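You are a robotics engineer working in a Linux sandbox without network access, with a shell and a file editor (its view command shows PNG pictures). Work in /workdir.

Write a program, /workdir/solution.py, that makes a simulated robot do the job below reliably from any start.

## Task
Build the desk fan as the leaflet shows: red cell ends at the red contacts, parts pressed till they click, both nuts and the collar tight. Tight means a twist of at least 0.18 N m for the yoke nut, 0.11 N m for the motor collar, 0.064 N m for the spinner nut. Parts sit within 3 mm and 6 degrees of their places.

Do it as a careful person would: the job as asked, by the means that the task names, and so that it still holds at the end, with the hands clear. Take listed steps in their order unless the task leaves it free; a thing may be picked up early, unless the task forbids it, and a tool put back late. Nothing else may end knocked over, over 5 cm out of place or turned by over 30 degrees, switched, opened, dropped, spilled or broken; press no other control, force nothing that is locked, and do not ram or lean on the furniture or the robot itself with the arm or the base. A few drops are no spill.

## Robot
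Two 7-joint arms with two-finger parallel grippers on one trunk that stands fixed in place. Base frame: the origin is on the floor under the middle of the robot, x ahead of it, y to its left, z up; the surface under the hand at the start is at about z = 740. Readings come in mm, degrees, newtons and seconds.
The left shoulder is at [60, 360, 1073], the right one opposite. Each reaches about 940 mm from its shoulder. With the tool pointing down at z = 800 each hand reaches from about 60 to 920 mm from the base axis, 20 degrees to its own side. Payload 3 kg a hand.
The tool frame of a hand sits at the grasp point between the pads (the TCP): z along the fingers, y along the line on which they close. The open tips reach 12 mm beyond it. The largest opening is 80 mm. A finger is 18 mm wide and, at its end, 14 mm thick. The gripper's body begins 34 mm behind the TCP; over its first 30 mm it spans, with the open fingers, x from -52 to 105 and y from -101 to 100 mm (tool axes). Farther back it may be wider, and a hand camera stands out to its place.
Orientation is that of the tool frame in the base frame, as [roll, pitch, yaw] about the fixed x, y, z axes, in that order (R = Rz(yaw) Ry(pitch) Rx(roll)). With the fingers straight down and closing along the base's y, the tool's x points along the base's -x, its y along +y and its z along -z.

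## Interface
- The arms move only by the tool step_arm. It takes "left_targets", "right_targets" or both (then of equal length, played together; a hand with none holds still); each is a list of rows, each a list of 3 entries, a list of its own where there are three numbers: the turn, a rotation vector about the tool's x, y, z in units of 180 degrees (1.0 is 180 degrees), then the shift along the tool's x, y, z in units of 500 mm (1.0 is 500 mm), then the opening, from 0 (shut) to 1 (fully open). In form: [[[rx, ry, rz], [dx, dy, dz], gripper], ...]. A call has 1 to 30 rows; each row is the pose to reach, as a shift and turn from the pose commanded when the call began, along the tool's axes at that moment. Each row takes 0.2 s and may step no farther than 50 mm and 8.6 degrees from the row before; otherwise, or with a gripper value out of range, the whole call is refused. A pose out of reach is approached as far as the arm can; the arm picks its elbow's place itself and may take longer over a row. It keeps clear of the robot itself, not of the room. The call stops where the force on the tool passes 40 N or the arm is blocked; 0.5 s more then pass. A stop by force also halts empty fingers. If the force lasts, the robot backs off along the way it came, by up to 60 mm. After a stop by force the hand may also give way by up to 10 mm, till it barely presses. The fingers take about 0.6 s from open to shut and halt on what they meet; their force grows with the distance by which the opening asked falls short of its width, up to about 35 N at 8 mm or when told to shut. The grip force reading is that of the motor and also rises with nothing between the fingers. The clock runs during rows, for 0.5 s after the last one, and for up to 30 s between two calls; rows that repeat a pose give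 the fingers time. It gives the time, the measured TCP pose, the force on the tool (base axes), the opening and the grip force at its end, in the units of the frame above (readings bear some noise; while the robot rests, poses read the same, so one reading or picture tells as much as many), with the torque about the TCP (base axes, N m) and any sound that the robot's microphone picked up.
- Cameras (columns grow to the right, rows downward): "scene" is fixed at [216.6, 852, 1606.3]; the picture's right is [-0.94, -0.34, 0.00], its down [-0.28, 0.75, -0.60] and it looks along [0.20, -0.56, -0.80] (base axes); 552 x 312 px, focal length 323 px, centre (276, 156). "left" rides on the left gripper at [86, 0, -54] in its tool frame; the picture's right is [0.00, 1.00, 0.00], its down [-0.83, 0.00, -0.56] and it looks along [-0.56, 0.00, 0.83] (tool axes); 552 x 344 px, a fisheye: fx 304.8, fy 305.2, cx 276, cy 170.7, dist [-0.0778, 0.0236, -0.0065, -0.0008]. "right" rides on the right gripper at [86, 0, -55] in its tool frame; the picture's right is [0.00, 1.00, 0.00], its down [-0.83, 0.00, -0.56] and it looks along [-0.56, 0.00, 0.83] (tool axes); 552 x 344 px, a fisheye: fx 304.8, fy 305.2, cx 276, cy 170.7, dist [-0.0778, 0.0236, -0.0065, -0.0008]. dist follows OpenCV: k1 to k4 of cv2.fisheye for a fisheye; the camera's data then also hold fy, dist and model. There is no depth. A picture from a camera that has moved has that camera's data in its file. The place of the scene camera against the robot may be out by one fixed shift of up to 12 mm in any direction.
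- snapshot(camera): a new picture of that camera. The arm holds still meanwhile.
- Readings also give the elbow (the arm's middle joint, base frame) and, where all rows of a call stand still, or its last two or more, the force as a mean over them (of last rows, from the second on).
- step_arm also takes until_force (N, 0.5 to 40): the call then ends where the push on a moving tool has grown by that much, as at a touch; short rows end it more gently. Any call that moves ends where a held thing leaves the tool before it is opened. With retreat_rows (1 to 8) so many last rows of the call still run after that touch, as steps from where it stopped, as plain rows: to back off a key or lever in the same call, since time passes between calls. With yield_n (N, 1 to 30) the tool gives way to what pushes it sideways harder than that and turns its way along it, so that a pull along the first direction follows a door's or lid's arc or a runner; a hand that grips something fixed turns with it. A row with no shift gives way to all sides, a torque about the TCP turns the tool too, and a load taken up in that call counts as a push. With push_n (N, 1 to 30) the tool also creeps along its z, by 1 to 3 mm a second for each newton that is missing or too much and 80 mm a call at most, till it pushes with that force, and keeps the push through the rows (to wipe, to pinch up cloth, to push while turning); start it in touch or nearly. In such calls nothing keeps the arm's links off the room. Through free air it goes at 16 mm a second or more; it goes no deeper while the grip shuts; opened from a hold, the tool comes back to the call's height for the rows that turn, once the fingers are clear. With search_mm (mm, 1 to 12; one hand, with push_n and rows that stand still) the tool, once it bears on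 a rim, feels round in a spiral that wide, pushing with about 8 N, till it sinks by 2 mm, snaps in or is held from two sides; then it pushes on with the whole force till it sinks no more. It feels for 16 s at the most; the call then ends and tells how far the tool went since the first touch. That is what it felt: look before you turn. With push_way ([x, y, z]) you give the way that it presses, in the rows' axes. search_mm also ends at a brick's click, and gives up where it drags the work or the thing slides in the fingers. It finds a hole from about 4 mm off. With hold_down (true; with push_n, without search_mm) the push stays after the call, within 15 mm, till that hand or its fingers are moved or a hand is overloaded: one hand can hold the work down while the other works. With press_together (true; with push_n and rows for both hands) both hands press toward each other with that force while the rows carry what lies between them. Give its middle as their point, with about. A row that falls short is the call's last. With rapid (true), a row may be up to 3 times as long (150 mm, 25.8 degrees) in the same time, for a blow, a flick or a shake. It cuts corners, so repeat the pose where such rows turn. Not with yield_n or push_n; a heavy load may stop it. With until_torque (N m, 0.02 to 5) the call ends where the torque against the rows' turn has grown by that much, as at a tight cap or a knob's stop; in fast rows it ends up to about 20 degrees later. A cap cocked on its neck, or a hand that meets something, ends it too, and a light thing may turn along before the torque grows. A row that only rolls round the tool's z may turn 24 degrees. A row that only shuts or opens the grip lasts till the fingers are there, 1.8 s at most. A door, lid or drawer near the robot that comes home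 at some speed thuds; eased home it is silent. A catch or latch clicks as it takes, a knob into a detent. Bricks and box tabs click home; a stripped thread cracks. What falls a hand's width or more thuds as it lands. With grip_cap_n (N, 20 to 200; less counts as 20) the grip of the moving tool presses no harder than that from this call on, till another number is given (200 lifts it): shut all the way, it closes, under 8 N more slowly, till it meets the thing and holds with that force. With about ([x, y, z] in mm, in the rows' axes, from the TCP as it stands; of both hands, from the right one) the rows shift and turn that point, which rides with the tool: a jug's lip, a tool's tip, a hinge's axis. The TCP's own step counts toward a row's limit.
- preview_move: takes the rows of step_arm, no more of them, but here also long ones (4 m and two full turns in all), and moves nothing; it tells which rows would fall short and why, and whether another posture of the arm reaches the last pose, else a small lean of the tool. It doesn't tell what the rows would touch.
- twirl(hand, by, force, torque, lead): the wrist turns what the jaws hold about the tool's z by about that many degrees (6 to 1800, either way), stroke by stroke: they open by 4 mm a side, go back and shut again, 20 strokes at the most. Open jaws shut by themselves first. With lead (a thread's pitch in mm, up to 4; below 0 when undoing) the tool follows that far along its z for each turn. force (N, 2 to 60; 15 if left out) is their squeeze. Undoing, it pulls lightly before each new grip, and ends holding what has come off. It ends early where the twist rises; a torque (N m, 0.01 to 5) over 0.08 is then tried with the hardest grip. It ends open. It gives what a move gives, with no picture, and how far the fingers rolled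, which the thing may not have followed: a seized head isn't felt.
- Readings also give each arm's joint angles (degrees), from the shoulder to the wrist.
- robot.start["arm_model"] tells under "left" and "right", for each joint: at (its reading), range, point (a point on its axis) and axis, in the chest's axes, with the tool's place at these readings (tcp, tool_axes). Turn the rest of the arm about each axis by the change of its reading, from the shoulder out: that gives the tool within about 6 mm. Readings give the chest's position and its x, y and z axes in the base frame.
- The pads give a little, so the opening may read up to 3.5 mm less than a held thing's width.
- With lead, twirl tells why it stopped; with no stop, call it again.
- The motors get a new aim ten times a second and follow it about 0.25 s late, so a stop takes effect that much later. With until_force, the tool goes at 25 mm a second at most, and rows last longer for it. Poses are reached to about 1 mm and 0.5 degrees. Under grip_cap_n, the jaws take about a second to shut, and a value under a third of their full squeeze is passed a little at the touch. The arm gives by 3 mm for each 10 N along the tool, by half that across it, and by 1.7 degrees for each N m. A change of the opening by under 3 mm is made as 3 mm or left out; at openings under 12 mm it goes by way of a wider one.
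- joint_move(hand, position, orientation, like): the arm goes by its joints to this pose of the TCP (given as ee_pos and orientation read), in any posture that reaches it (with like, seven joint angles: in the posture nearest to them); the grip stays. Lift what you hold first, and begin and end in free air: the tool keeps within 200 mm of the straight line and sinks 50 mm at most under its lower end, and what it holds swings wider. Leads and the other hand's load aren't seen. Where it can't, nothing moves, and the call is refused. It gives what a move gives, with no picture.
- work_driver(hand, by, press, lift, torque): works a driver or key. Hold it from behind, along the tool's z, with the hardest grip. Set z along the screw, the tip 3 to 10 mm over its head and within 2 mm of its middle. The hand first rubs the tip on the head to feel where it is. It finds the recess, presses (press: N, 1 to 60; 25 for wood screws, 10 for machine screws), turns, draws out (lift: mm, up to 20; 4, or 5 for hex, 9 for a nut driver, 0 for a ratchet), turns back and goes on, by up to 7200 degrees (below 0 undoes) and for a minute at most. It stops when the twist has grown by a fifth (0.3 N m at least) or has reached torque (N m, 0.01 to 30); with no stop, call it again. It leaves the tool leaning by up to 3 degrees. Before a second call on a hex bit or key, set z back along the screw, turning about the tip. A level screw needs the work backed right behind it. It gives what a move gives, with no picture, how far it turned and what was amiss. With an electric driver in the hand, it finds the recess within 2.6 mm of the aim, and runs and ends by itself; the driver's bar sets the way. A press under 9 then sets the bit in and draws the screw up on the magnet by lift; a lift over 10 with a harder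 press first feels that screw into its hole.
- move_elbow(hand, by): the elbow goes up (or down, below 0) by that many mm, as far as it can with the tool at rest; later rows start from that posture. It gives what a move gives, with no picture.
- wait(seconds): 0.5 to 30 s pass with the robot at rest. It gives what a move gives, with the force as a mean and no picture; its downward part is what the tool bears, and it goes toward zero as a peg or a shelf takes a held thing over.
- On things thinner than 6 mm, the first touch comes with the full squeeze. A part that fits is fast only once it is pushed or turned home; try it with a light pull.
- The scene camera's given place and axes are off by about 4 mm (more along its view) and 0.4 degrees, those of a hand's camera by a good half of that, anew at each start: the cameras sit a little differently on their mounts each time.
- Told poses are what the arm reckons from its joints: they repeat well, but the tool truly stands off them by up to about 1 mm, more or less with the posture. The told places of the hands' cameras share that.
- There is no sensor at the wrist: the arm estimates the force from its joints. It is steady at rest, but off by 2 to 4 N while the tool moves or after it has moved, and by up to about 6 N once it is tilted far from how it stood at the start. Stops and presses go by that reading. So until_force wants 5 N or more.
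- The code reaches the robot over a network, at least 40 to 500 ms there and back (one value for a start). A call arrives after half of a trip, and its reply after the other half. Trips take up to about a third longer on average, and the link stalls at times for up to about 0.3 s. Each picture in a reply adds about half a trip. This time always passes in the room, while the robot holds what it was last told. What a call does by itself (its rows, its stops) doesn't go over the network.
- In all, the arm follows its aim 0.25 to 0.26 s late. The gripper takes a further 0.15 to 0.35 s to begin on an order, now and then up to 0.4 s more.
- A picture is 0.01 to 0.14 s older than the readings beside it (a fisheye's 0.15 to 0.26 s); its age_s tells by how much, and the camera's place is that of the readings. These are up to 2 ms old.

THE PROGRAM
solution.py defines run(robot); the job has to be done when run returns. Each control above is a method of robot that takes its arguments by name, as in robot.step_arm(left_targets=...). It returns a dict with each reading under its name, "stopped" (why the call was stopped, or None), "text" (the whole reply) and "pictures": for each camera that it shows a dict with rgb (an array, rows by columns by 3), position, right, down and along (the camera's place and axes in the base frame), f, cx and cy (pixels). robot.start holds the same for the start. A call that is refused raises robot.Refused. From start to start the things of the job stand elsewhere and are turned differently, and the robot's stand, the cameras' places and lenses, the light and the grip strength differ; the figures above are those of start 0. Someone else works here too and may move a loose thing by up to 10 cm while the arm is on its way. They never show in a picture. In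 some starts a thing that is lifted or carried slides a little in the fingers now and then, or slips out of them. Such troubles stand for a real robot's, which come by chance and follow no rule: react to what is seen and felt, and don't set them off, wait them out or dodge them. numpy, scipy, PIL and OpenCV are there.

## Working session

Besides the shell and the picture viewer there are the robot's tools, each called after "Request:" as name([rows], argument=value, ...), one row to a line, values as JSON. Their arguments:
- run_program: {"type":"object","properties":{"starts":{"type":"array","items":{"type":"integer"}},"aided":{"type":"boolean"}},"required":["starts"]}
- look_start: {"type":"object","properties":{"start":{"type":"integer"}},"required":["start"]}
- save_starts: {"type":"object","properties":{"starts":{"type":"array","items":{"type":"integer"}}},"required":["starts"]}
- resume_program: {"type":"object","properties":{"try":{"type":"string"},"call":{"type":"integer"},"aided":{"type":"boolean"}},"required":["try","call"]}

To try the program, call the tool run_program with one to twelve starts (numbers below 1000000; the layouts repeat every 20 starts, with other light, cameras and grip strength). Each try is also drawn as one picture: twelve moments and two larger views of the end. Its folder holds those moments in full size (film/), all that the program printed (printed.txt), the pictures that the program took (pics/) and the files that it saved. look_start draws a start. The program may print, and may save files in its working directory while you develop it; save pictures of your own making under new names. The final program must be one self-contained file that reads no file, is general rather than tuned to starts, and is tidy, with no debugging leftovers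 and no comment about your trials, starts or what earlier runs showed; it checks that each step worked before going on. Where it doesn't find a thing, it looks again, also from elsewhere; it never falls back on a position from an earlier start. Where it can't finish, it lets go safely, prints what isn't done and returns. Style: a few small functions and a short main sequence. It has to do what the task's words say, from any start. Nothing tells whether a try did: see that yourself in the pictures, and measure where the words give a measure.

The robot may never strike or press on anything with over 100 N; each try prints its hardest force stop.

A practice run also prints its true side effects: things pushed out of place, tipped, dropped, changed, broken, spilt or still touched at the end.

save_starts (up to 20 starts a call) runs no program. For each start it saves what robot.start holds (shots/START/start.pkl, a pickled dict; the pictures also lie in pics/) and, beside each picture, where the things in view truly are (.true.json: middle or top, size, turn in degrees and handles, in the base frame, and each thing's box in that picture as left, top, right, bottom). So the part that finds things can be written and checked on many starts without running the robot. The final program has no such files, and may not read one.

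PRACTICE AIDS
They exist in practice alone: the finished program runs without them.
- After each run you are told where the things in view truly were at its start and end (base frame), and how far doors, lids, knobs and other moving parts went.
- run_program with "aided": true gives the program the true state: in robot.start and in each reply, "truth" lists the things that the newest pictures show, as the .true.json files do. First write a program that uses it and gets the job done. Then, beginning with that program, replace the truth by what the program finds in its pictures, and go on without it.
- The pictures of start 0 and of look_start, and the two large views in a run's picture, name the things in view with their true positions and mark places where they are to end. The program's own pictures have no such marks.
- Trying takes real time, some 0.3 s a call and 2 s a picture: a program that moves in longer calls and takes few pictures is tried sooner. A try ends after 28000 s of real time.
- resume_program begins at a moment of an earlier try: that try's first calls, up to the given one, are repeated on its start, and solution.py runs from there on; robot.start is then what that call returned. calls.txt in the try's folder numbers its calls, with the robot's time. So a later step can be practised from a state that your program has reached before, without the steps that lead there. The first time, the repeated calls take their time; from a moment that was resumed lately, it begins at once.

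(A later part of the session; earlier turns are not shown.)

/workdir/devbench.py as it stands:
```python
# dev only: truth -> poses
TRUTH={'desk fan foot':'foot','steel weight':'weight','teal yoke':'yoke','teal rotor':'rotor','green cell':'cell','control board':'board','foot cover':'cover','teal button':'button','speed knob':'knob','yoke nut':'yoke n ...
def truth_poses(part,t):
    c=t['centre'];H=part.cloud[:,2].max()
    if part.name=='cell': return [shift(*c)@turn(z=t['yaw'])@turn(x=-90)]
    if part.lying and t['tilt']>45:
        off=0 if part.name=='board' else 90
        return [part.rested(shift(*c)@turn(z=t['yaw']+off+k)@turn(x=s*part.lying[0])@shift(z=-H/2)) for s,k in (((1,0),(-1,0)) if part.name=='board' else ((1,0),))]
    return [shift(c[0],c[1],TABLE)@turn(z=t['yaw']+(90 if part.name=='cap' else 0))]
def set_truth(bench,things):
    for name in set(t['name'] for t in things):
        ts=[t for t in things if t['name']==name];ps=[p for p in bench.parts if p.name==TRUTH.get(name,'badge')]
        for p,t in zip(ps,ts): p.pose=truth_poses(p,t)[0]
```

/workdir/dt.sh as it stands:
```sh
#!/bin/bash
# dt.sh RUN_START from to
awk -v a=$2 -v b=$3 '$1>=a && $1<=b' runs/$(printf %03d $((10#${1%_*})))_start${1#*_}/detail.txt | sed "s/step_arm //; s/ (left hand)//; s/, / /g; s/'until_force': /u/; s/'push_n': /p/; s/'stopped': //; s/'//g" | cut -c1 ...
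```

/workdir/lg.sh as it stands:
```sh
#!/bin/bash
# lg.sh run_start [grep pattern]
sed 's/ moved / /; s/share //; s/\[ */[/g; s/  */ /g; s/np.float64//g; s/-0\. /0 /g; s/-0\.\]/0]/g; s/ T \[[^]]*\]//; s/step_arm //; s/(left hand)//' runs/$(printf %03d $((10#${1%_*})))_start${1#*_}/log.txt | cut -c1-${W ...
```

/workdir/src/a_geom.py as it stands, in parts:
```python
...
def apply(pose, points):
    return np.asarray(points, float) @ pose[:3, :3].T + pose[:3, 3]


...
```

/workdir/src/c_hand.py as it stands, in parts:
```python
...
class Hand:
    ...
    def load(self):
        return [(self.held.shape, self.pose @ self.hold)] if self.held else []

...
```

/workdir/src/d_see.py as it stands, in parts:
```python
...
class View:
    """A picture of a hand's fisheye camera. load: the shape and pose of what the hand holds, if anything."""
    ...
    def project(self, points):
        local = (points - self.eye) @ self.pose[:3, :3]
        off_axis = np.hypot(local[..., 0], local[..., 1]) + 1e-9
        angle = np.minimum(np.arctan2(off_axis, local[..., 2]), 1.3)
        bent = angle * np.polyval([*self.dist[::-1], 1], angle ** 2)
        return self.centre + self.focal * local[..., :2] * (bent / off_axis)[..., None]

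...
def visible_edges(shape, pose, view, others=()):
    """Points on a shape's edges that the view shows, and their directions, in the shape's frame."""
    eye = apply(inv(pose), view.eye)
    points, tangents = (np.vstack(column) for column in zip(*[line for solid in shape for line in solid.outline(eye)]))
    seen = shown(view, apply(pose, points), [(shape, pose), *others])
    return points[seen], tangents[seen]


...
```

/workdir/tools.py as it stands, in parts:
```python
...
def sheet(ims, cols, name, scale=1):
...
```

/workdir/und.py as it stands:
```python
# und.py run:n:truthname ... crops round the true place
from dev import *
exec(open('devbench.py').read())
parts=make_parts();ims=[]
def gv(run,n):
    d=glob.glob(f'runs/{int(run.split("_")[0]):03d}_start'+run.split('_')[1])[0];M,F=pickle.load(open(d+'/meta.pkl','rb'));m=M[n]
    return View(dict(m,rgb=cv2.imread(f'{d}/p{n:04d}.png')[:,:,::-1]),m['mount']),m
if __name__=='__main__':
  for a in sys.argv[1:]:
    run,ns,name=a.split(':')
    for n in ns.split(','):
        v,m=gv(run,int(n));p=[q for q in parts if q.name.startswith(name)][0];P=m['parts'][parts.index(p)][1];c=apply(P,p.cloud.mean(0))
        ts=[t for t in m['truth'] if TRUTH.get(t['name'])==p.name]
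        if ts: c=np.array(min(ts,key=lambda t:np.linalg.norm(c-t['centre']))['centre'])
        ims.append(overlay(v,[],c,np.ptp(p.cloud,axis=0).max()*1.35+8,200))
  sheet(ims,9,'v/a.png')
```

```bash
cd /workdir && cat show.py | head -30; cat fs.py; for s in 92 93 94 95 97 99; do ./lg.sh 40_$s 'fit follow_foot' | awk -v s=$s '{y=$NF; sub(/^y/,"",y); if (y>2||y<-2) print s,$0}' | cut -c1-120; done
```

```text
# show.py run n:size[:part] ... -> v/a.png ; overlays the fitted poses
from dev import *
import sys
run=glob.glob(f'runs/{int(sys.argv[1].split("_")[0]):03d}_start'+(sys.argv[1].split('_')[1] if '_' in sys.argv[1] else '*'))[0]
META,FITS=pickle.load(open(run+'/meta.pkl','rb'));parts=make_parts()
def getview(n):
    m=META[n];return View(dict(m,rgb=cv2.imread(f'{run}/p{n:04d}.png')[:,:,::-1]),m['mount'],[(parts[m['held'][0]].shape,m['tool']@m['held'][1])] if m['held'][0] else [])
if __name__=='__main__':
  ims=[]
  for a in sys.argv[2:]:
    a=a.split(':');n=int(a[0]);v=getview(n);m=META[n]
    if len(a)==1: ims.append(v.rgb.astype(np.uint8));continue
    it={k:P for nn,L,sh in FITS if nn==n for k,P in L}
    c=v.tool[:3,3]+v.tool[:3,2]*10
    if len(a)>2 and a[2] not in('','-'):
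        k=[i for i,p in enumerate(parts) if p.name.startswith(a[2].rstrip('2'))][-1 if a[2][-1]=='2' else 0];P=it.get(k,m['parts'][k][1]);c=apply(P,parts[k].cloud.mean(0))
    ims.append(overlay(v,[] if a[-1]=='-' else [(parts[k].shape,P) for k,P in it.items()],c,float(a[1]),400))
  sheet(ims,min(4 if ims[0].shape[1]==400 else 3,len(ims)),'v/a.png')
# fs.py RUN_START n [n2]: break down the foot's score in a picture
import sys
sys.argv=sys.argv[:]
from show import *
for a in sys.argv[2:]:
    n=int(a);v=getview(n);it=[(k,P) for nn,L,sh in FITS if nn==n and L[0][0]==0 for k,P in L]
    it=dict(it);items=[(parts[k].shape,P) for k,P in it.items()]
    print(n,'paint',round(float(paint_share(items,[v])),2),'edges',round(fit(items,[v],(1,1,0,0,0,1),reaches=(2,))[1],2))
    for j,(k,P) in enumerate(it.items()):
        oth=items[:j]+items[j+1:]
        p,t=visible_edges(parts[k].shape,P,v,oth)
        s=''
        if len(p):
            T=edge_equations(v,P,p,t,2,P);s=f'n{len(p)} hit {np.mean((np.abs(T[:,12])<1)*np.minimum(1,3*T[:,13])):.2f} clear {T[:,13].mean():.2f}'
        ps=[]
        for so in parts[k].shape:
            q=apply(P,so.marks);se=shown(v,q,items)
            if se.sum(): ps.append(f'{(v.paints(q[se])&so.paint>0).sum()}/{se.sum()}')
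        print('  ',parts[k].name,s,' '.join(ps))
92  fit follow_foot 137 foot 1 0.74 [-0.2 0.3 -0.1] [0 0. 0.4] z-0.1 err [0.6 -0.5 0.5] y-0.6
92  fit follow_foot 194 foot 2 0.71 [0.2 0. 0.1] [0. 0 0.1] z-0.1 err [0.7 -0.4 0.5] y-0.4
92  fit follow_foot 252 foot 3 0.66 [-0.3 0 -0.1] [0 0 -0.1] z-0.1 err [0.8 -0.6 0.5] y-0.7
92  fit follow_foot 280 foot 4 0.65 [0 -0.2 -0.1] [0 0 -0.1] z+0.0 err [0.9 -0.7 0.4] y-0.7
92  fit follow_foot 309 foot 5 0.86 [-0.2 0.1 0.1] [0 0 0.2] z-0.1 err [0.6 -0.4 0.5] y-0.5
92  fit follow_foot 338 foot 6 0.79 [-0.2 0.2 0. ] [0. 0 -0.7] z-0.4 err [0.4 -0.4 0.8] y-0.2
92  fit follow_foot 366 foot 7 0.77 [-0.5 -0.1 -0.2] [0 0 -0.4] z-0.3 err [0 -0.5 0.7] y-0.4
92  fit follow_foot 410 foot 8 0.52 [-0.1 -0.3 0.1] [0. 0. -0.2] z-0.4 err [0.1 -0.3 0.8] y-0.1
92  fit follow_foot 440 foot 9 0.53 [0 0 0.2] [0 0. 0.1] z-0.7 err [0.2 -0.2 1.1] y-0.1
92  fit follow_foot 459 foot 9 0.48 [0 0.2 0. ] [0 0. 0.] err [1.2 0 0.4] y-0.1
92  fit follow_foot 493 foot 9 0.45 [-0.5 0.6 0. ] [0 0 -0.2] err [0.4 0 0.4] y-0.1
92  fit follow_foot 510 foot 9 0.49 [0.6 0.1 0. ] [0 0 0.1] err [1. 0.1 0.4] y-0.1
92  fit follow_foot 527 foot 9 0.49 [0.1 0.4 0. ] [0 0 -0.2] err [1.1 0.5 0.4] y-0.2
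92  fit follow_foot 544 foot 9 0.47 [0.1 -0.1 0. ] [0 0 0.] err [1.2 0.4 0.4] y-0.2
92  fit follow_foot 561 foot 9 0.45 [0.4 0.5 0. ] [0 0. -0.1] err [0.6 -0.1 0.4] y-0.3
92  fit follow_foot 578 foot 9 0.45 [0.4 0.1 0. ] [0 0 0.1] err [1. 0. 0.4] y-0.2
92  fit follow_foot 595 foot 9 0.44 [-0.1 0.3 0. ] [0 0 0] err [0.9 0.3 0.4] y-0.2
92  fit follow_foot 612 foot 9 0.50 [0 -0.1 0. ] [0 0 -0.2] err [0.8 0.2 0.4] y-0.4
92  fit follow_foot 975 foot 14 0.35 [1.4 0.1 0 ] [0 0 1.2] 3s err [0.8 -0.2 0.4] y-16.9
92  fit follow_foot 986 foot 14 0.35 [0 0.1 0 ] [0. 0. 1.1] 3s err [0.8 -0.1 0.4] y-15.8
92  fit follow_foot 993 foot 14 0.33 [0.4 -0.2 0. ] [0 0. -35.3] err [1.2 -0.3 0.4] y39.0
92  fit follow_foot 1080 foot 16 0.30 [0.5 -0.4 0 ] [0. 0. -77.5] 4s err [1. 0.2 0.4] y-10.3
93  fit follow_foot 128 foot 1 0.74 [0.2 0. 0.2] [0 0. 0.2] z-0.3 err [0.7 -0.6 0.7] y-0.1
93  fit follow_foot 227 foot 4 0.69 [-0.1 0 0.2] [0 0 -0.2] z-0.2 err [-0.3 -0.4 0.6] y-0.0
93  fit follow_foot 256 foot 5 0.86 [0.3 -0.2 0. ] [0. 0 -0.5] z-0.1 err [0.5 -0.4 0.5] y-0.4
93  fit follow_foot 322 foot 6 0.82 [-0.3 0.3 0. ] [0 0 0.3] z-0.3 err [0.1 -0.3 0.7] y-0.0
93  fit follow_foot 381 foot 8 0.60 [0.6 0.6 0.8] [0 0. -0.3] z-0.7 err [1. 0. 1.1] y-0.3
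93  fit follow_foot 410 foot 9 0.59 [-0.2 0.3 0.3] [0 0. -0.1] z-1.0 err [0.7 -0.1 1.4] y-0.2
93  fit follow_foot 429 foot 9 0.58 [0.6 0.2 0. ] [0 0 0.] err [1.2 -0.9 0.4] y-0.2
93  fit follow_foot 446 foot 9 0.57 [0.5 0.6 0. ] [0 0 0.1] err [0.7 -0.2 0.4] y-0.1
93  fit follow_foot 463 foot 9 0.57 [0.5 0.6 0. ] [0 0 -0.1] err [0.3 0.4 0.4] y-0.2
93  fit follow_foot 480 foot 9 0.56 [0.9 0.1 0. ] [0 0 0] err [1.2 -0.5 0.4] y-0.3
93  fit follow_foot 497 foot 9 0.54 [0.5 0.6 0. ] [0 0 -0.1] err [0.7 0.1 0.4] y-0.4
93  fit follow_foot 514 foot 9 0.60 [0.2 0 0. ] [0 0. 0.] err [-0.1 -1. 0.4] y-0.4
93  fit follow_foot 531 foot 9 0.64 [0.6 0.3 0. ] [0 0. 0] err [0.5 -0.7 0.4] y-0.4
93  fit follow_foot 548 foot 9 0.61 [0.1 -0.1 0 ] [0. 0. 0.3] err [0.6 -0.8 0.4] y-0.1
93  fit follow_foot 582 foot 9 0.61 [0.4 0.3 0. ] [0 0. 0] err [0.3 -1.1 0.4] y-0.0
93  fit follow_foot 633 foot 9 0.61 [0.8 0.7 0. ] [0 0 -0.1] err [0.8 -0.4 0.4] y-0.1
93  fit follow_foot 651 foot 9 0.62 [0. -0.3 0. ] [0 0 -0.1] err [0.5 -0.8 0.4] y-0.0
93  fit follow_foot 665 foot 9 0.62 [0.2 0.3 0. ] [0 0 -0.1] err [1. -0.2 0.4] y-0.1
93  fit follow_foot 716 foot 10 0.66 [0.2 0.1 -0.5] [0 0. -0.4] z+0.4 err [0.9 -0.3 0 ] y-0.1
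93  fit follow_foot 766 foot 11 0.65 [0.1 0.7 0.2] [0. 0. -0.2] z+0.4 err [0.1 0.2 0 ] y-0.3
93  fit follow_foot 820 foot 12 0.61 [-0.4 0 -0.2] [0 0. 0] z+0.5 err [0. -0.9 -0.1] y-0.3
93  fit follow_foot 879 foot 13 0.52 [0.3 -0.2 0.1] [0. 0. -0.2] z+0.2 err [0.3 -1. 0.2] y-0.3
93  fit follow_foot 909 foot 14 0.57 [0 0.4 -0.4] [0. 0 0] z+0.3 err [0.2 -0.8 0.1] y-0.2
93  fit follow_foot 928 foot 14 0.48 [0.4 -0.2 0 ] [0 0. -0.2] 4s err [0.6 -1.1 0.4] y-0.5
93  fit follow_foot 945 foot 14 0.49 [1.3 0.1 0 ] [0 0. 2.4] 3s err [0.9 -1. 0.4] y-0.1
93  fit follow_foot 970 foot 14 0.54 [0.3 0.3 0 ] [0. 0. -25.3] err [0.1 -0.7 0.4] y-0.0
93  fit follow_foot 1069 foot 16 0.59 [0.5 0.3 0 ] [0. 0. -70.] 4s err [0.8 -0.2 0.4] y20.6
93  fit follow_foot 1086 foot 16 0.57 [-0.2 0.1 0 ] [0. 0. -0.1] 4s err [0.6 -1. 0.4] y20.4
93  fit follow_foot 1188 foot 17 0.66 [0. 0.2 1.1] [0. 0 -0.1] z-1.1 err [0.9 -0.3 1.5] y-0.1
93  fit follow_foot 1228 foot 18 0.72 [-0.1 0.2 -0.3] [0 0 -0.2] z-0.9 err [0.6 -0.3 1.3] y-0.3
94  fit follow_foot 358 foot 7 0.74 [-0.1 0.1 -0.1] [0 0. -0.2] z-0.4 err [0.1 -0.6 0.8] y-0.1
94  fit follow_foot 414 foot 9 0.61 [0. 0.3 0.2] [0 0 -0.1] z-0.6 err [0.3 0.2 1. ] y-0.1
94  fit follow_foot 433 foot 9 0.56 [-0.1 -0.6 0 ] [0. 0 -0.1] err [0.2 -0.4 0.4] y-0.2
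94  fit follow_foot 450 foot 9 0.48 [-0.6 -0.7 0 ] [0. 0 0.3] err [-0.3 -1.1 0.4] y-0.9
94  fit follow_foot 467 foot 9 0.53 [-0.1 -1. 0 ] [0. 0 0.4] err [0.5 -1.1 0.4] y-0.5
94  fit follow_foot 484 foot 9 0.50 [-0.5 -0.9 0 ] [0. 0 0.1] err [0. -1. 0.4] y-0.3
94  fit follow_foot 501 foot 9 0.53 [-0.7 -0.8 0. ] [0. 0 0.1] err [0.4 -0.8 0.4] y-0.2
94  fit follow_foot 569 foot 9 0.49 [-0.9 -0.6 0 ] [0. 0 0.3] err [0.2 -0.9 0.4] y-0.7
94  fit follow_foot 586 foot 9 0.51 [-0.7 -1.3 0 ] [0. 0 0.2] err [-0.5 -1.1 0.4] y-0.4
94  fit follow_foot 603 foot 9 0.52 [-0.3 -0.8 0 ] [0. 0 -0.1] err [0.2 -1. 0.4] y-0.5
94  fit follow_foot 620 foot 9 0.55 [-0.5 -0.7 0 ] [0. 0 0.] err [-0.3 -0.7 0.4] y-0.5
94  fit follow_foot 637 foot 9 0.57 [-0.4 -0.7 0. ] [0. 0 0.1] err [0.3 -0.4 0.4] y-0.4
94  fit follow_foot 648 foot 9 0.51 [0 -0.4 0. ] [0. 0. 0.1] err [0.3 -0.7 0.4] y-0.3
94  fit follow_foot 655 foot 9 0.50 [0.3 0.4 0. ] [0 0. -0.1] err [0.5 0.7 0.4] y-0.4
94  fit follow_foot 662 foot 9 0.56 [-0.1 0.2 0. ] [0 0. -0.1] err [0.4 -0.1 0.4] y-0.5
94  fit follow_foot 669 foot 9 0.57 [0.1 0.1 0. ] [0 0. 0] err [0.5 0. 0.4] y-0.5
94  fit follow_foot 676 foot 9 0.54 [0.9 1.5 0. ] [0 0. -14.5] err [0.4 -0.5 0.4] y-0.0
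94  fit follow_foot 678 foot 9 0.57 [0. 0.2 0.6] [0 0. 0] z-0.6 err [0.4 -0.2 1. ] y-0.0
94  fit follow_foot 914 foot 14 0.57 [0. 0.2 -0.3] [0. 0. 0.1] z+0.1 err [0.9 -0.1 0.3] y-0.4
94  fit follow_foot 968 foot 14 0.49 [0.4 0. 0 ] [0. 0. -0.2] err [0.3 0.1 0.4] y-0.7
94  fit follow_foot 975 foot 14 0.52 [1. 1.2 0. ] [0. 0. -23.7] err [0.4 0.3 0.4] y-0.3
94  fit follow_foot 982 foot 14 0.51 [0.3 -0.2 0 ] [0. 0. -26.] err [0.6 -0.8 0.4] y-0.4
94  fit follow_foot 984 foot 14 0.53 [-0.1 0 0.1] [0 0. 0.1] z-0.1 err [0.5 -0.9 0.5] y-0.3
94  fit follow_foot 1014 foot 15 0.53 [0.1 -0.1 -0.4] [0. 0. -0.1] z+0.2 err [0.5 -0.7 0.2] y-0.3
94  fit follow_foot 1044 foot 16 0.54 [-0.2 -0.1 -0.3] [0. 0. -0.1] z+0.3 err [0.4 -0.8 0.1] y-0.3
94  fit follow_foot 1063 foot 16 0.55 [0.4 0.2 0 ] [0. 0. -0.2] 4s err [0.8 -0.6 0.4] y-0.6
94  fit follow_foot 1097 foot 16 0.53 [0 0.2 0 ] [0 0. -0.3] 4s err [0.1 -0.3 0.4] y-0.1
94  fit follow_foot 1114 foot 16 0.51 [0.2 0.2 0 ] [0. 0. -0.1] 6s err [0.3 -0.1 0.4] y-0.2
94  fit follow_foot 1145 foot 16 0.50 [-0.5 1.1 0 ] [0. 0. -6.7] err [0.8 -0.3 0.4] y-0.5
94  fit follow_foot 1152 foot 16 0.54 [0.2 -0.3 0 ] [0. 0. -25.] err [0 -0.6 0.4] y-0.4
94  fit follow_foot 1154 foot 16 0.56 [0.1 0.1 -0.3] [0. 0. 0] z+0.3 err [0.1 -0.5 0.1] y-0.5
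94  fit follow_foot 1183 foot 17 0.63 [-0.1 0.2 1.1] [0. 0 -0.4] z-1.1 err [0.1 -0.3 1.5] y-0.6
94  fit follow_foot 1218 foot 18 0.66 [-0.2 0.4 0.1] [0. 0. 0.2] z-0.9 err [0.3 -0.4 1.3] y-0.7
95  fit follow_foot 186 foot 2 0.74 [-0.2 -0.3 0.1] [0. 0 -0.2] z+0.3 err [0.7 0.5 0.1] y-0.1
95  fit follow_foot 239 foot 3 0.72 [0.1 -0.7 -0.1] [0. 0 -0.1] z+0.5 err [0 0.8 -0.1] y-0.1
95  fit follow_foot 289 foot 4 0.71 [0.2 -0.4 0.2] [0 0 0] z+0.3 err [-0.3 0.1 0.1] y-0.0
95  fit follow_foot 319 foot 5 0.83 [-0.2 -0.1 -0.4] [0. 0 -0.3] z+0.4 err [0.4 0 0. ] y-0.4
95  fit follow_foot 346 foot 6 0.80 [0.4 0. 0. ] [0. 0 0.2] z+0.1 err [0.7 0. 0.3] y-0.2
95  fit follow_foot 375 foot 7 0.80 [0.4 0.1 0. ] [0. 0 -0.1] z-0.0 err [0.8 0. 0.4] y-0.4
95  fit follow_foot 462 foot 8 0.60 [-0.3 -0.4 0.9] [0. 0 0.1] z-0.4 err [0.4 0.3 0.8] y-0.2
95  fit follow_foot 491 foot 9 0.64 [-0.3 0.7 -0.1] [0. 0 -0.1] z-0.2 err [0.1 -0.2 0.6] y-0.2
95  fit follow_foot 595 foot 9 0.55 [-0.3 0.4 0. ] [0 0 -0.8] err [0.4 0.2 0.4] y-0.8
95  fit follow_foot 612 foot 9 0.55 [-0.1 0.2 0. ] [0. 0 0.1] err [0.3 0.4 0.4] y-0.7
95  fit follow_foot 629 foot 9 0.60 [-0.3 0.1 0. ] [0. 0 -0.1] err [0. 0.4 0.4] y-0.8
95  fit follow_foot 646 foot 9 0.59 [0.1 0.2 0. ] [0. 0 0] err [0.1 0.6 0.4] y-0.8
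95  fit follow_foot 663 foot 9 0.60 [0. -0.4 0. ] [0 0 0] err [0.2 0.2 0.4] y-0.8
95  fit follow_foot 680 foot 9 0.57 [-0.3 0.5 0. ] [0 0 0] err [-0.2 0.7 0.4] y-0.8
95  fit follow_foot 699 foot 9 0.57 [-0.1 -0.1 0 ] [0. 0 0] err [-0.2 0.6 0.4] y-0.9
95  fit follow_foot 716 foot 9 0.59 [0.1 -0.2 0 ] [0. 0 0.] err [-0.1 0.4 0.4] y-0.9
95  fit follow_foot 727 foot 9 0.61 [-0.2 0.1 0 ] [0. 0 0.] err [0.7 0.5 0.4] y-0.8
95  fit follow_foot 734 foot 9 0.59 [-0.2 -0.1 0. ] [0. 0 -0.1] err [0.5 0.4 0.4] y-0.9
95  fit follow_foot 741 foot 9 0.60 [0.4 0 0. ] [0 0 0.1] err [-0.1 0.4 0.4] y-0.9
95  fit follow_foot 748 foot 9 0.59 [0.1 0. 0. ] [0. 0 -0.2] err [0. 0.4 0.4] y-1.0
95  fit follow_foot 755 foot 9 0.59 [1.5 -0.8 0. ] [0 0 -15.2] err [0.5 0.5 0.4] y-1.3
95  fit follow_foot 764 foot 9 0.59 [2.5 0.1 0 ] [0. 0 -17.1] err [0. 0.7 0.4] y-1.4
95  fit follow_foot 766 foot 9 0.61 [-0.2 0 0.1] [0. 0. -0.1] z-0.1 err [-0.2 0.6 0.5] y-1.5
95  fit follow_foot 803 foot 10 0.65 [0.2 0. -1. ] [0 0 0.] z+1.0 err [0.1 0.7 -0.6] y-1.5
95  fit follow_foot 875 foot 11 0.61 [0.1 -0.3 -0.6] [0 0 0.2] z+0.8 err [1. 0.3 -0.4] y-1.5
95  fit follow_foot 994 foot 12 0.60 [-0.1 -1.1 -0.3] [0 0 -0.4] z+1.0 err [0.4 0 -0.6] y-1.8
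95  fit follow_foot 1066 foot 13 0.52 [-0.3 0. 0.2] [0. 0 0.3] z+1.0 err [0.4 0.8 -0.6] y-1.9
95  fit follow_foot 1094 foot 14 0.56 [0.1 0 0 ] [0 0 0.4] z+0.7 err [0.4 0.5 -0.3] y-1.7
95  fit follow_foot 1113 foot 14 0.46 [0.1 -0.1 0. ] [0 0. 0.1] 5s err [0.4 -0.6 0.4] y-1.6
95  fit follow_foot 1130 foot 14 0.47 [-0.3 -0.6 0 ] [0 0. 0.2] 4s err [0.1 -0.2 0.4] y-1.4
95  fit follow_foot 1141 foot 14 0.52 [0.1 0. 0 ] [0 0. 0.2] 3s err [0.2 -0.2 0.4] y-1.2
95  fit follow_foot 1148 foot 14 0.59 [0.1 0 0. ] [0 0. -0.1] err [0.3 -0.2 0.4] y-1.3
95  fit follow_foot 1157 foot 14 0.51 [0.3 -0.3 0 ] [0. 0. -23.9] err [0.6 0.4 0.4] y-1.2
95  fit follow_foot 1164 foot 14 0.49 [0.2 0.2 0. ] [0 0. -25.2] 3s err [0.9 0.6 0.4] y-1.4
95  fit follow_foot 1166 foot 14 0.54 [-0.2 -0.3 -0.6] [0. 0 -0.2] z+0.6 err [0.7 0.3 -0.2] y-1.6
95  fit follow_foot 1194 foot 15 0.51 [-0.2 0.1 -0.7] [0. 0 0.] z+0.9 err [0.4 0.3 -0.5] y-1.5
95  fit follow_foot 1220 foot 16 0.53 [-0.3 0.3 -0.7] [0. 0. -0.1] z+0.9 err [0.5 0.5 -0.5] y-1.6
95  fit follow_foot 1239 foot 16 0.49 [0.4 0 0 ] [0. 0. 0] 5s err [0.9 0.5 0.4] y-1.6
95  fit follow_foot 1256 foot 16 0.50 [0.5 -0.3 0 ] [0. 0. -0.1] 4s err [0.4 0.2 0.4] y-1.6
95  fit follow_foot 1290 foot 16 0.49 [0.3 0.2 0 ] [0 0. 0.1] 4s err [0.9 0.3 0.4] y-1.9
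95  fit follow_foot 1307 foot 16 0.53 [0.3 -0.7 0 ] [0 0. 0.] 4s err [0.2 -0.4 0.4] y-1.9
95  fit follow_foot 1314 foot 16 0.53 [-0.1 0.2 0 ] [0. 0. 0.] 3s err [0.1 -0.2 0.4] y-1.9
95  fit follow_foot 1321 foot 16 0.51 [-0.2 0.7 0 ] [0. 0. -2.5] err [0.9 -0.5 0.4] y-1.4
95  fit follow_foot 1330 foot 16 0.48 [-0.3 0.9 0 ] [0. 0. -0.8] err [0.6 0.4 0.4] y-1.2
95  fit follow_foot 1332 foot 16 0.54 [0.5 0 -0.8] [0. 0 0] z+0.8 err [1. 0.3 -0.4] y-1.2
95  fit follow_foot 1365 foot 17 0.63 [-0.1 -0.1 0.7] [0. 0. 0.] z-0.7 err [0.9 0.3 1.1] y-1.2
95  fit follow_foot 1398 foot 18 0.68 [-0.4 0.1 -0.1] [0 0 0] z-0.6 err [0.7 0.1 1. ] y-1.2
97  fit follow_foot 148 foot 1 0.76 [0.1 0.2 -0.1] [0 0. 0] z+0.1 err [-0.1 0.2 0.3] y-0.1
97  fit follow_foot 437 foot 9 0.54 [-0.4 -0.4 0. ] [0 0 -0.2] err [-0.8 -0.7 0.4] y-0.1
97  fit follow_foot 454 foot 9 0.51 [-0.3 0. 0. ] [0 0. 0.] err [-1.1 -0.6 0.4] y-0.1
97  fit follow_foot 471 foot 9 0.53 [-0.5 0. 0. ] [0 0 0] err [-0.6 -0.6 0.4] y-0.1
97  fit follow_foot 539 foot 9 0.52 [-0.2 -0.2 0. ] [0 0 0.2] err [-1. -0.6 0.4] y-0.6
97  fit follow_foot 556 foot 9 0.56 [-0.3 -0.3 0. ] [0 0 0.] err [-0.3 -0.9 0.4] y-0.6
97  fit follow_foot 573 foot 9 0.55 [-0.7 -0.3 0. ] [0. 0 0.] err [-1. -0.1 0.4] y-0.6
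97  fit follow_foot 590 foot 9 0.52 [-0.5 -0.1 0. ] [0. 0 -0.1] err [-0.5 -0.3 0.4] y-0.7
97  fit follow_foot 607 foot 9 0.54 [-0.7 -0.1 0. ] [0. 0 0.1] err [-1.2 -0.4 0.4] y-0.5
97  fit follow_foot 624 foot 9 0.54 [-0.4 0.1 0. ] [0 0 -0.2] err [-0.6 -0.3 0.4] y-0.7
97  fit follow_foot 641 foot 9 0.56 [-0.3 0.1 0. ] [0. 0 0.1] err [-0.9 -0.3 0.4] y-0.6
97  fit follow_foot 652 foot 9 0.53 [-0.4 -0.1 0. ] [0. 0 0] err [-0.3 -0.3 0.4] y-0.6
97  fit follow_foot 659 foot 9 0.55 [0. 0 0.] [0. 0 0] err [-0.3 -0.4 0.4] y-0.7
97  fit follow_foot 666 foot 9 0.54 [0.1 -0.3 0. ] [0. 0 0] err [-0.2 -0.6 0.4] y-0.7
97  fit follow_foot 673 foot 9 0.54 [-0.2 0 0. ] [0. 0 -0.2] err [-0.4 -0.6 0.4] y-0.9
97  fit follow_foot 680 foot 9 0.57 [0.4 -1.2 0. ] [0. 0 -15.5] err [-1. -0.8 0.4] y-1.4
97  fit follow_foot 687 foot 9 0.55 [-0.2 -1.1 0. ] [0. 0 -22.9] err [-0.2 0. 0.4] y-1.3
97  fit follow_foot 689 foot 9 0.56 [0.2 -0.2 0.7] [0. 0 -0.1] z-0.7 err [0. -0.1 1.1] y-1.4
97  fit follow_foot 726 foot 10 0.60 [0.3 -0.2 -0.4] [0. 0 0.1] z+0.3 err [-0.9 -0.2 0.1] y-1.5
97  fit follow_foot 873 foot 11 0.53 [0.1 0.2 -0.5] [0. 0 0.] z+0.6 err [-0.9 -0.6 -0.2] y-1.5
97  fit follow_foot 931 foot 12 0.54 [0.2 -0.4 0.2] [0 0 -0.1] z+0.4 err [-0.8 -0.4 0. ] y-1.5
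97  fit follow_foot 987 foot 13 0.49 [-0.1 -0.4 0.1] [0. 0 0.1] z+0.4 err [-0.7 -0.3 0 ] y-1.5
97  fit follow_foot 1016 foot 14 0.52 [0.2 -0.4 0.1] [0. 0 -0.2] z+0.0 err [-0.5 -0.3 0.4] y-1.6
97  fit follow_foot 1035 foot 14 0.49 [-0.3 -0.1 0 ] [0. 0 0.1] 3s err [-0.9 -0.4 0.4] y-1.5
97  fit follow_foot 1052 foot 14 0.48 [-0.2 -0.2 0 ] [0. 0 0] err [-1.1 -0.6 0.4] y-1.5
97  fit follow_foot 1063 foot 14 0.49 [0.4 -0.4 0 ] [0. 0 0.1] 4s err [-0.7 -1. 0.4] y-1.5
97  fit follow_foot 1070 foot 14 0.55 [-0.1 0 0 ] [0. 0. -0.3] err [-0.8 -1. 0.4] y-1.7
97  fit follow_foot 1077 foot 14 0.53 [0.2 -0.2 0 ] [0 0. -25.4] err [-0.7 -0.2 0.4] y-1.1
97  fit follow_foot 1084 foot 14 0.51 [1.1 0.1 0 ] [0. 0. -25.3] err [-0.6 -0.1 0.4] y-1.5
97  fit follow_foot 1086 foot 14 0.53 [-0.1 0.2 -0.3] [0. 0 0.1] z+0.3 err [-0.6 0.2 0.1] y-1.4
97  fit follow_foot 1112 foot 15 0.50 [0.2 0.1 -0.3] [0. 0 0.1] z+0.3 err [-0.7 0.1 0.1] y-1.4
97  fit follow_foot 1142 foot 16 0.51 [0.1 0 -0.4] [0 0 0.2] z+0.5 err [0.4 0. -0.1] y-1.3
97  fit follow_foot 1161 foot 16 0.53 [-0.3 -0.2 0 ] [0. 0. -0.2] 6s err [-1. -0.1 0.4] y-1.5
97  fit follow_foot 1178 foot 16 0.56 [0.1 -0.2 0 ] [0. 0. 0.1] 5s err [-0.8 -0.3 0.4] y-1.4
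97  fit follow_foot 1195 foot 16 0.52 [-0.1 0.3 0 ] [0. 0 -0.1] 4s err [-0.9 0 0.4] y-1.5
97  fit follow_foot 1212 foot 16 0.51 [0.1 -0.3 0 ] [0. 0 0.2] 4s err [-0.8 -0.3 0.4] y-1.3
97  fit follow_foot 1229 foot 16 0.52 [0. 0. 0] [0. 0. 0.2] 3s err [-0.8 -0.3 0.4] y-1.2
97  fit follow_foot 1236 foot 16 0.55 [-0.2 0. 0 ] [0. 0 0] 3s err [-0.9 -0.3 0.4] y-1.2
97  fit follow_foot 1243 foot 16 0.50 [0.3 0.2 0 ] [0. 0. -7.8] err [-0.6 0 0.4] y-1.0
97  fit follow_foot 1250 foot 16 0.51 [0 0 0] [0. 0 -0.1] err [-0.6 -0.1 0.4] y-1.1
97  fit follow_foot 1252 foot 16 0.51 [0.1 0.2 -0.3] [0. 0 -0.1] z+0.3 err [-0.6 0.1 0.1] y-1.2
97  fit follow_foot 1285 foot 17 0.61 [0.2 -0.1 0.8] [0 0. 0.1] z-0.8 err [-0.7 -0.1 1.2] y-1.1
97  fit follow_foot 1321 foot 18 0.64 [0 0.2 0.2] [0 0 -0.1] z-0.8 err [-0.7 -0.2 1.2] y-1.2
99  fit follow_foot 153 foot 1 0.78 [0.7 0 0. ] [0. 0 -0.1] z+0.0 err [0.6 -0.1 0.4] y-0.3
99  fit follow_foot 190 foot 2 0.74 [0.1 0. 0.2] [0. 0 0.] z-0.0 err [0.4 0 0.4] y-0.2
99  fit follow_foot 225 foot 3 0.71 [0.2 -0.1 0.1] [0. 0 -0.2] z+0.2 err [0.5 0 0.2] y-0.2
99  fit follow_foot 251 foot 4 0.69 [0.5 0.5 0.1] [0. 0 -0.2] z+0.1 err [0.9 0.4 0.3] y-0.2
99  fit follow_foot 283 foot 5 0.83 [0.2 0.1 0 ] [0. 0 -0.2] z+0.1 err [0 0.5 0.3] y-0.3
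99  fit follow_foot 311 foot 6 0.79 [0.4 0.2 -0.1] [0. 0 0.1] z+0.1 err [0 0.5 0.3] y-0.4
99  fit follow_foot 341 foot 7 0.79 [0.4 0.2 -0.1] [0. 0 0.] z-0.1 err [0.1 0.6 0.5] y-0.4
99  fit follow_foot 384 foot 8 0.62 [-0.4 0.2 0.8] [0. 0 -0.5] z-0.5 err [-0.8 -0.1 0.9] y-0.7
99  fit follow_foot 412 foot 9 0.69 [0.2 0 0.5] [0. 0 0.2] z-0.7 err [0.4 0.5 1.1] y-0.4
99  fit follow_foot 431 foot 9 0.56 [0.3 -0.3 0 ] [0. 0 0.] err [-0.3 0.3 0.4] y-0.4
99  fit follow_foot 448 foot 9 0.55 [0.5 0. 0. ] [0 0. 0.3] err [0.2 0.3 0.4] y-0.1
99  fit follow_foot 465 foot 9 0.56 [0.5 -0.1 0. ] [0 0. 0] err [0.7 0.3 0.4] y-0.1
99  fit follow_foot 482 foot 9 0.57 [0.6 0.3 0 ] [0. 0 0] err [0.3 0.6 0.4] y-0.1
99  fit follow_foot 531 foot 9 0.62 [0. -0.4 0. ] [0 0. -0.1] err [0.5 0 0.4] y-0.1
99  fit follow_foot 548 foot 9 0.60 [0.5 0. 0 ] [0. 0 0.1] err [0. 0 0.4] y-0.0
99  fit follow_foot 599 foot 9 0.61 [-0.2 0.5 0 ] [0 0. 0.1] err [-0.1 0.9 0.4] y-0.8
99  fit follow_foot 616 foot 9 0.57 [0.3 -0.4 0. ] [0 0. 0.3] err [0.3 0.5 0.4] y-0.5
99  fit follow_foot 633 foot 9 0.58 [0.3 0.3 0. ] [0 0. 0] err [0.6 0.8 0.4] y-0.5
99  fit follow_foot 646 foot 9 0.59 [0.4 -0.1 0. ] [0 0. 0] err [0. 0.8 0.4] y-0.5
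99  fit follow_foot 653 foot 9 0.57 [0.3 -0.3 0. ] [0 0. -0.1] err [0.4 0.4 0.4] y-0.6
99  fit follow_foot 660 foot 9 0.60 [0.1 0.1 0. ] [0 0. 0] err [0.5 0.6 0.4] y-0.6
99  fit follow_foot 667 foot 9 0.61 [0.1 -0.3 0 ] [0 0. 0.] err [0.6 0.3 0.4] y-0.6
99  fit follow_foot 674 foot 9 0.60 [1.1 -0.1 0. ] [0 0. -2.1] err [0.7 0.2 0.4] y-0.7
99  fit follow_foot 676 foot 9 0.66 [-0.1 0.1 0.1] [0 0. 0] z-0.1 err [0.6 0.3 0.5] y-0.8
99  fit follow_foot 711 foot 10 0.66 [0.2 0.1 -0.7] [0. 0. -0.3] z+0.6 err [0. 0.6 -0.2] y-0.9
99  fit follow_foot 791 foot 11 0.61 [-0.4 -0.1 -0.4] [0 0. 0.2] z+0.8 err [0.8 0.2 -0.4] y-0.6
99  fit follow_foot 865 foot 12 0.60 [0.6 0. 0.1] [0. 0. -0.3] z+0.4 err [0.1 0.3 0 ] y-0.0
99  fit follow_foot 938 foot 13 0.53 [0.3 0.2 -0.3] [0 0. 0] z+0.5 err [0.3 0.4 -0.1] y-0.9
99  fit follow_foot 966 foot 14 0.55 [0.3 0. -0.3] [0 0. -0.1] z+0.1 err [0.5 0.1 0.3] y-0.1
99  fit follow_foot 985 foot 14 0.53 [1.3 0.9 0. ] [0 0. -1.4] 3s err [-0.2 1. 0.4] y-0.5
99  fit follow_foot 1002 foot 14 0.47 [0.3 -0.6 0 ] [0. 0. -61.8] 3s err [0.1 0.5 0.4] y27.7
99  fit follow_foot 1013 foot 14 0.39 [0.7 -2.4 0 ] [0. 0. -47.1] err [0.8 0. 0.4] y27.6
99  fit follow_foot 1015 foot 14 0.33 [0.4 0. -0.3] [0 0 -0.6] z+0.3 err [1.2 0.1 0.1] y27.0
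99  fit follow_foot 1041 foot 15 0.32 [0. 0.1 -0.7] [0. 0 0.3] z+0.8 err [0.9 0.1 -0.4] y27.3
99  fit follow_foot 1070 foot 16 0.34 [-0.2 0. -0.3] [0. 0. -0.1] z+0.9 err [0.9 0.2 -0.5] y27.0
99  fit follow_foot 1089 foot 16 0.40 [0.1 0.1 0 ] [0. 0 -4.8] 4s err [0 0.3 0.4] y22.2
99  fit follow_foot 1106 foot 16 0.44 [0.1 0.1 0 ] [0. 0. 1.1] 4s err [0.1 0.4 0.4] y23.3
99  fit follow_foot 1123 foot 16 0.46 [0 0.2 0 ] [0. 0 -3.1] 4s err [0.1 0.6 0.4] y20.3
99  fit follow_foot 1158 foot 16 0.58 [0. -0.2 -0.6] [0. 0. 0.1] z+0.6 err [0.5 0.6 -0.2] y-0.6
99  fit follow_foot 1177 foot 16 0.48 [0.1 0.2 0 ] [0. 0 0.1] 4s err [0.6 0.8 0.4] y-0.5
99  fit follow_foot 1194 foot 16 0.46 [0.3 0. 0 ] [0. 0. -0.3] 4s err [0.9 -0.1 0.4] y-0.7
99  fit follow_foot 1201 foot 16 0.55 [0. 0. 0] [0. 0 0.1] 3s err [0.9 -0.1 0.4] y-0.7
99  fit follow_foot 1208 foot 16 0.48 [1. 0.5 0 ] [0. 0. -6.1] err [0.9 0.4 0.4] y-0.8
99  fit follow_foot 1210 foot 16 0.59 [0 0.1 -0.4] [0. 0. 0.] z+0.4 err [0.9 0.5 0 ] y-0.7
99  fit follow_foot 1241 foot 17 0.63 [0.1 -0.2 0.5] [0. 0 -0.1] z-0.5 err [1. 0.4 0.9] y-0.7
99  fit follow_foot 1273 foot 18 0.65 [-0.2 0.5 -0.1] [0. 0 0.1] z-0.7 err [1.1 0.6 1.1] y-0.7
```

```bash
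cd /workdir && export OMP_NUM_THREADS=1 && W=110 ./lg.sh 40_92 'fit follow_foot (8[0-9][0-9]|9[0-9][0-9]|10..|11..) ' | cut -c17- | awk '{print $1,$4,$NF}' | tr '\n' ';'; python3 - <<'EOF'
import sys
sys.argv=['x','40_92']
from show import *
import und
ims=[]
for run,n in (('40_92',958),('40_92',975),('40_92',1080),('40_93',1069),('40_99',1002),('40_94',1097)):
    d=f'runs/040_start{run[3:]}';M,F=pickle.load(open(d+'/meta.pkl','rb'));m=M[n]
    v=View(dict(m,rgb=cv2.imread(f'{d}/p{n:04d}.png')[:,:,::-1]),m['mount']);im=v.rgb.astype(np.uint8).copy()
    it=[(parts[k].shape,P) for nn,L,sh in F if nn==n and L[0][0]==0 for k,P in L]
    for j,(sh,P) in enumerate(it):
        for u in v.project(apply(P,visible_edges(sh,P,v,it[:j]+it[j+1:])[0])): cv2.circle(im,(int(u[0]+.5),int(u[1]+.5)),0,(255,0,255),-1)
    ims.append(im)
sheet(ims,3,'v/a.png')
EOF
```

```text
849 0.58 y0.5;913 0.52 y0.6;939 0.53 y0.7;958 0.50 y0.9;975 0.35 y-16.9;986 0.35 y-15.8;993 0.33 y39.0;1000 0.39 y-25.4;1002 0.34 y-25.4;1032 0.31 y-24.2;1061 0.32 y-22.8;1080 0.30 y-10.3;1097 0.52 y0.4;1132 0.48 y0.5;1151 0.53 y0.5;1168 0.48 y0.4;1185 0.49 y0.4;1192 0.51 y0.7;1199 0.46 y0.8;
```

View /workdir/v/a.png

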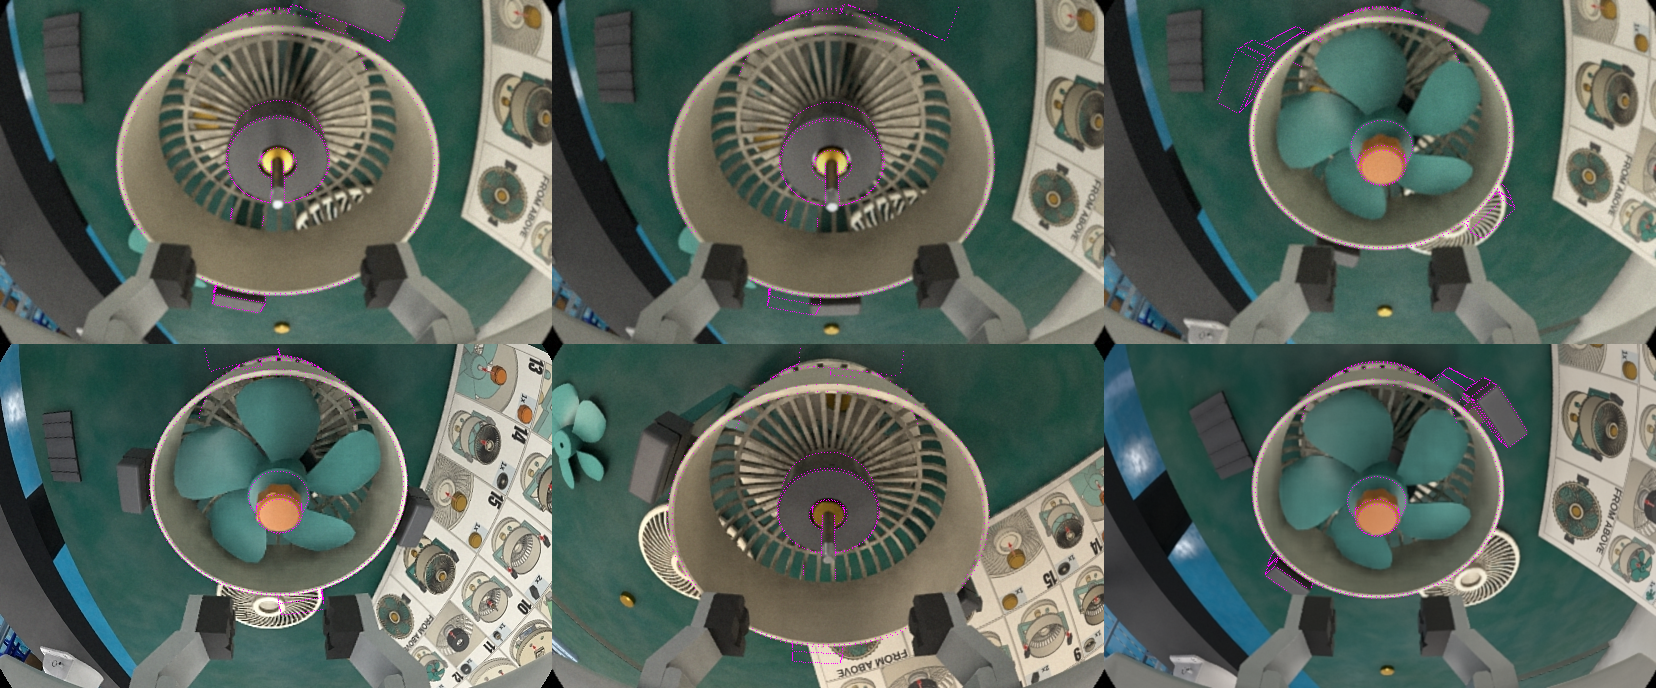

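```bash
cd /workdir && W=110 ./lg.sh 40_92 | awk '/state before collar/{f=1} /state before rotor/{f=0} f' | grep truth; ./dt.sh 40_92 959 974 | cut -c1-150
```

```text
 truth [('foot', [507.0, 236.0, 769.0], -113.0, 0), ('collar', [507.0, 236.0, 833.0], -100.0, 0)]
 truth [('foot', [508.0, 236.0, 769.0], -94.0, 0), ('collar', [508.0, 236.0, 831.0], -140.0, 0)]
 truth [('foot', [508.0, 236.0, 769.0], -94.0, 0), ('collar', [508.0, 236.0, 830.0], 10.0, 0)]
 truth [('foot', [508.0, 236.0, 769.0], -94.0, 0), ('collar', [508.0, 236.0, 830.0], -20.0, 0)]
 truth [('foot', [509.0, 236.0, 769.0], -118.0, 0), ('collar', [509.0, 236.0, 830.0], -45.0, 0)]
959 1816.4 l 11  [507.7 235.4 915.3] [-179.9 0.1 154.7] F [0.9 0.4 -0.2] T [0.1 0.2 0.02] w 59.9 0.1 
960 1819.5 l 2 {u9} [508.2 235.6 852.7] [180.0 0.1 154.7] F [0.8 0.7 1.1] T [-0.02 0.19 0.14] w 59.9 0.1 
961 1821.3 l 6 {u9} [507.4 235.3 844.4] [179.9 -0.4 155.2] F [0.8 0.6 -0.2] T [0.04 0.16 0.09] w 59.9 0.0 
962 1824.8 l 8 {p7} [507.2 235.2 844.1] [-179.9 -0.2 85.2] F [-1.2 1.8 7.9] T [0.02 0.32 0.13] w 50.3 42.0 
963 1826.8 l 6  [507.9 235.8 845.1] [179.9 0.0 155.0] F [-0.2 0.9 -0.3] T [-0.02 0.03 0.04] w 60.7 0.1 
964 1830.1 l 8 {p7} [507.0 234.9 845.1] [179.8 0.0 85.0] F [-5.8 -1.8 6.9] T [0.03 0.11 -0.03] w 50.3 42.0 
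965 1832.3 l 6  [507.6 235.9 844.8] [-179.9 0.1 154.9] F [-1.4 -0.5 -0.1] T [0.09 0.02 0.09] w 60.3 0.2 
966 1835.5 l 8 {p7} [507.2 234.9 844.5] [-179.9 0.1 84.7] F [-4.0 -1.6 4.0] T [-0.02 0.09 0.04] w 50.3 41.6 
967 1837.5 l 6  [508.1 235.5 844.2] [180.0 0.0 154.8] F [-0.5 0.1 -0.5] T [0.1 0.05 0.05] w 60.3 0.1 
968 1840.6 l 8 {p7} [509.3 235.9 843.7] [179.9 0.0 85.0] F [2.3 -1.3 4.4] T [0.23 0.23 0.09] w 50.3 41.8 
969 1842.8 l 6  [508.4 235.4 843.8] [-180.0 -0.2 154.8] F [-0.2 1.4 -0.7] T [-0.04 0.05 0.13] w 60.3 0.1 
970 1846.1 l 8 {p7} [509.8 236.2 843.3] [179.9 -0.2 85.0] F [2.8 1.6 5.1] T [-0.07 0.21 0.05] w 50.3 41.6 
971 1848.3 l 6  [508.4 235.1 843.7] [-180.0 0.0 154.9] F [-0.7 0.5 -1.7] T [0.02 0.06 0.04] w 60.3 0.1 
972 1851.5 l 8 {p7} [508.4 235.3 843.4] [-179.9 -0.1 84.9] F [-2.7 2.4 7.4] T [-0.1 0.2 0.04] w 51.1 42.0 
973 1853.0 l 2  [508.3 235.3 843.3] [-179.9 0.0 84.9] F [-0.3 1.0 -0.5] T [-0.08 0.11 0.04] w 59.9 0.1 
974 1854.4 l 4  [507.6 235.7 913.4] [-179.9 0.0 84.9] F [1.5 -0.4 -1.0] T [0.14 0.31 -0.02] w 59.9 0.0 
```

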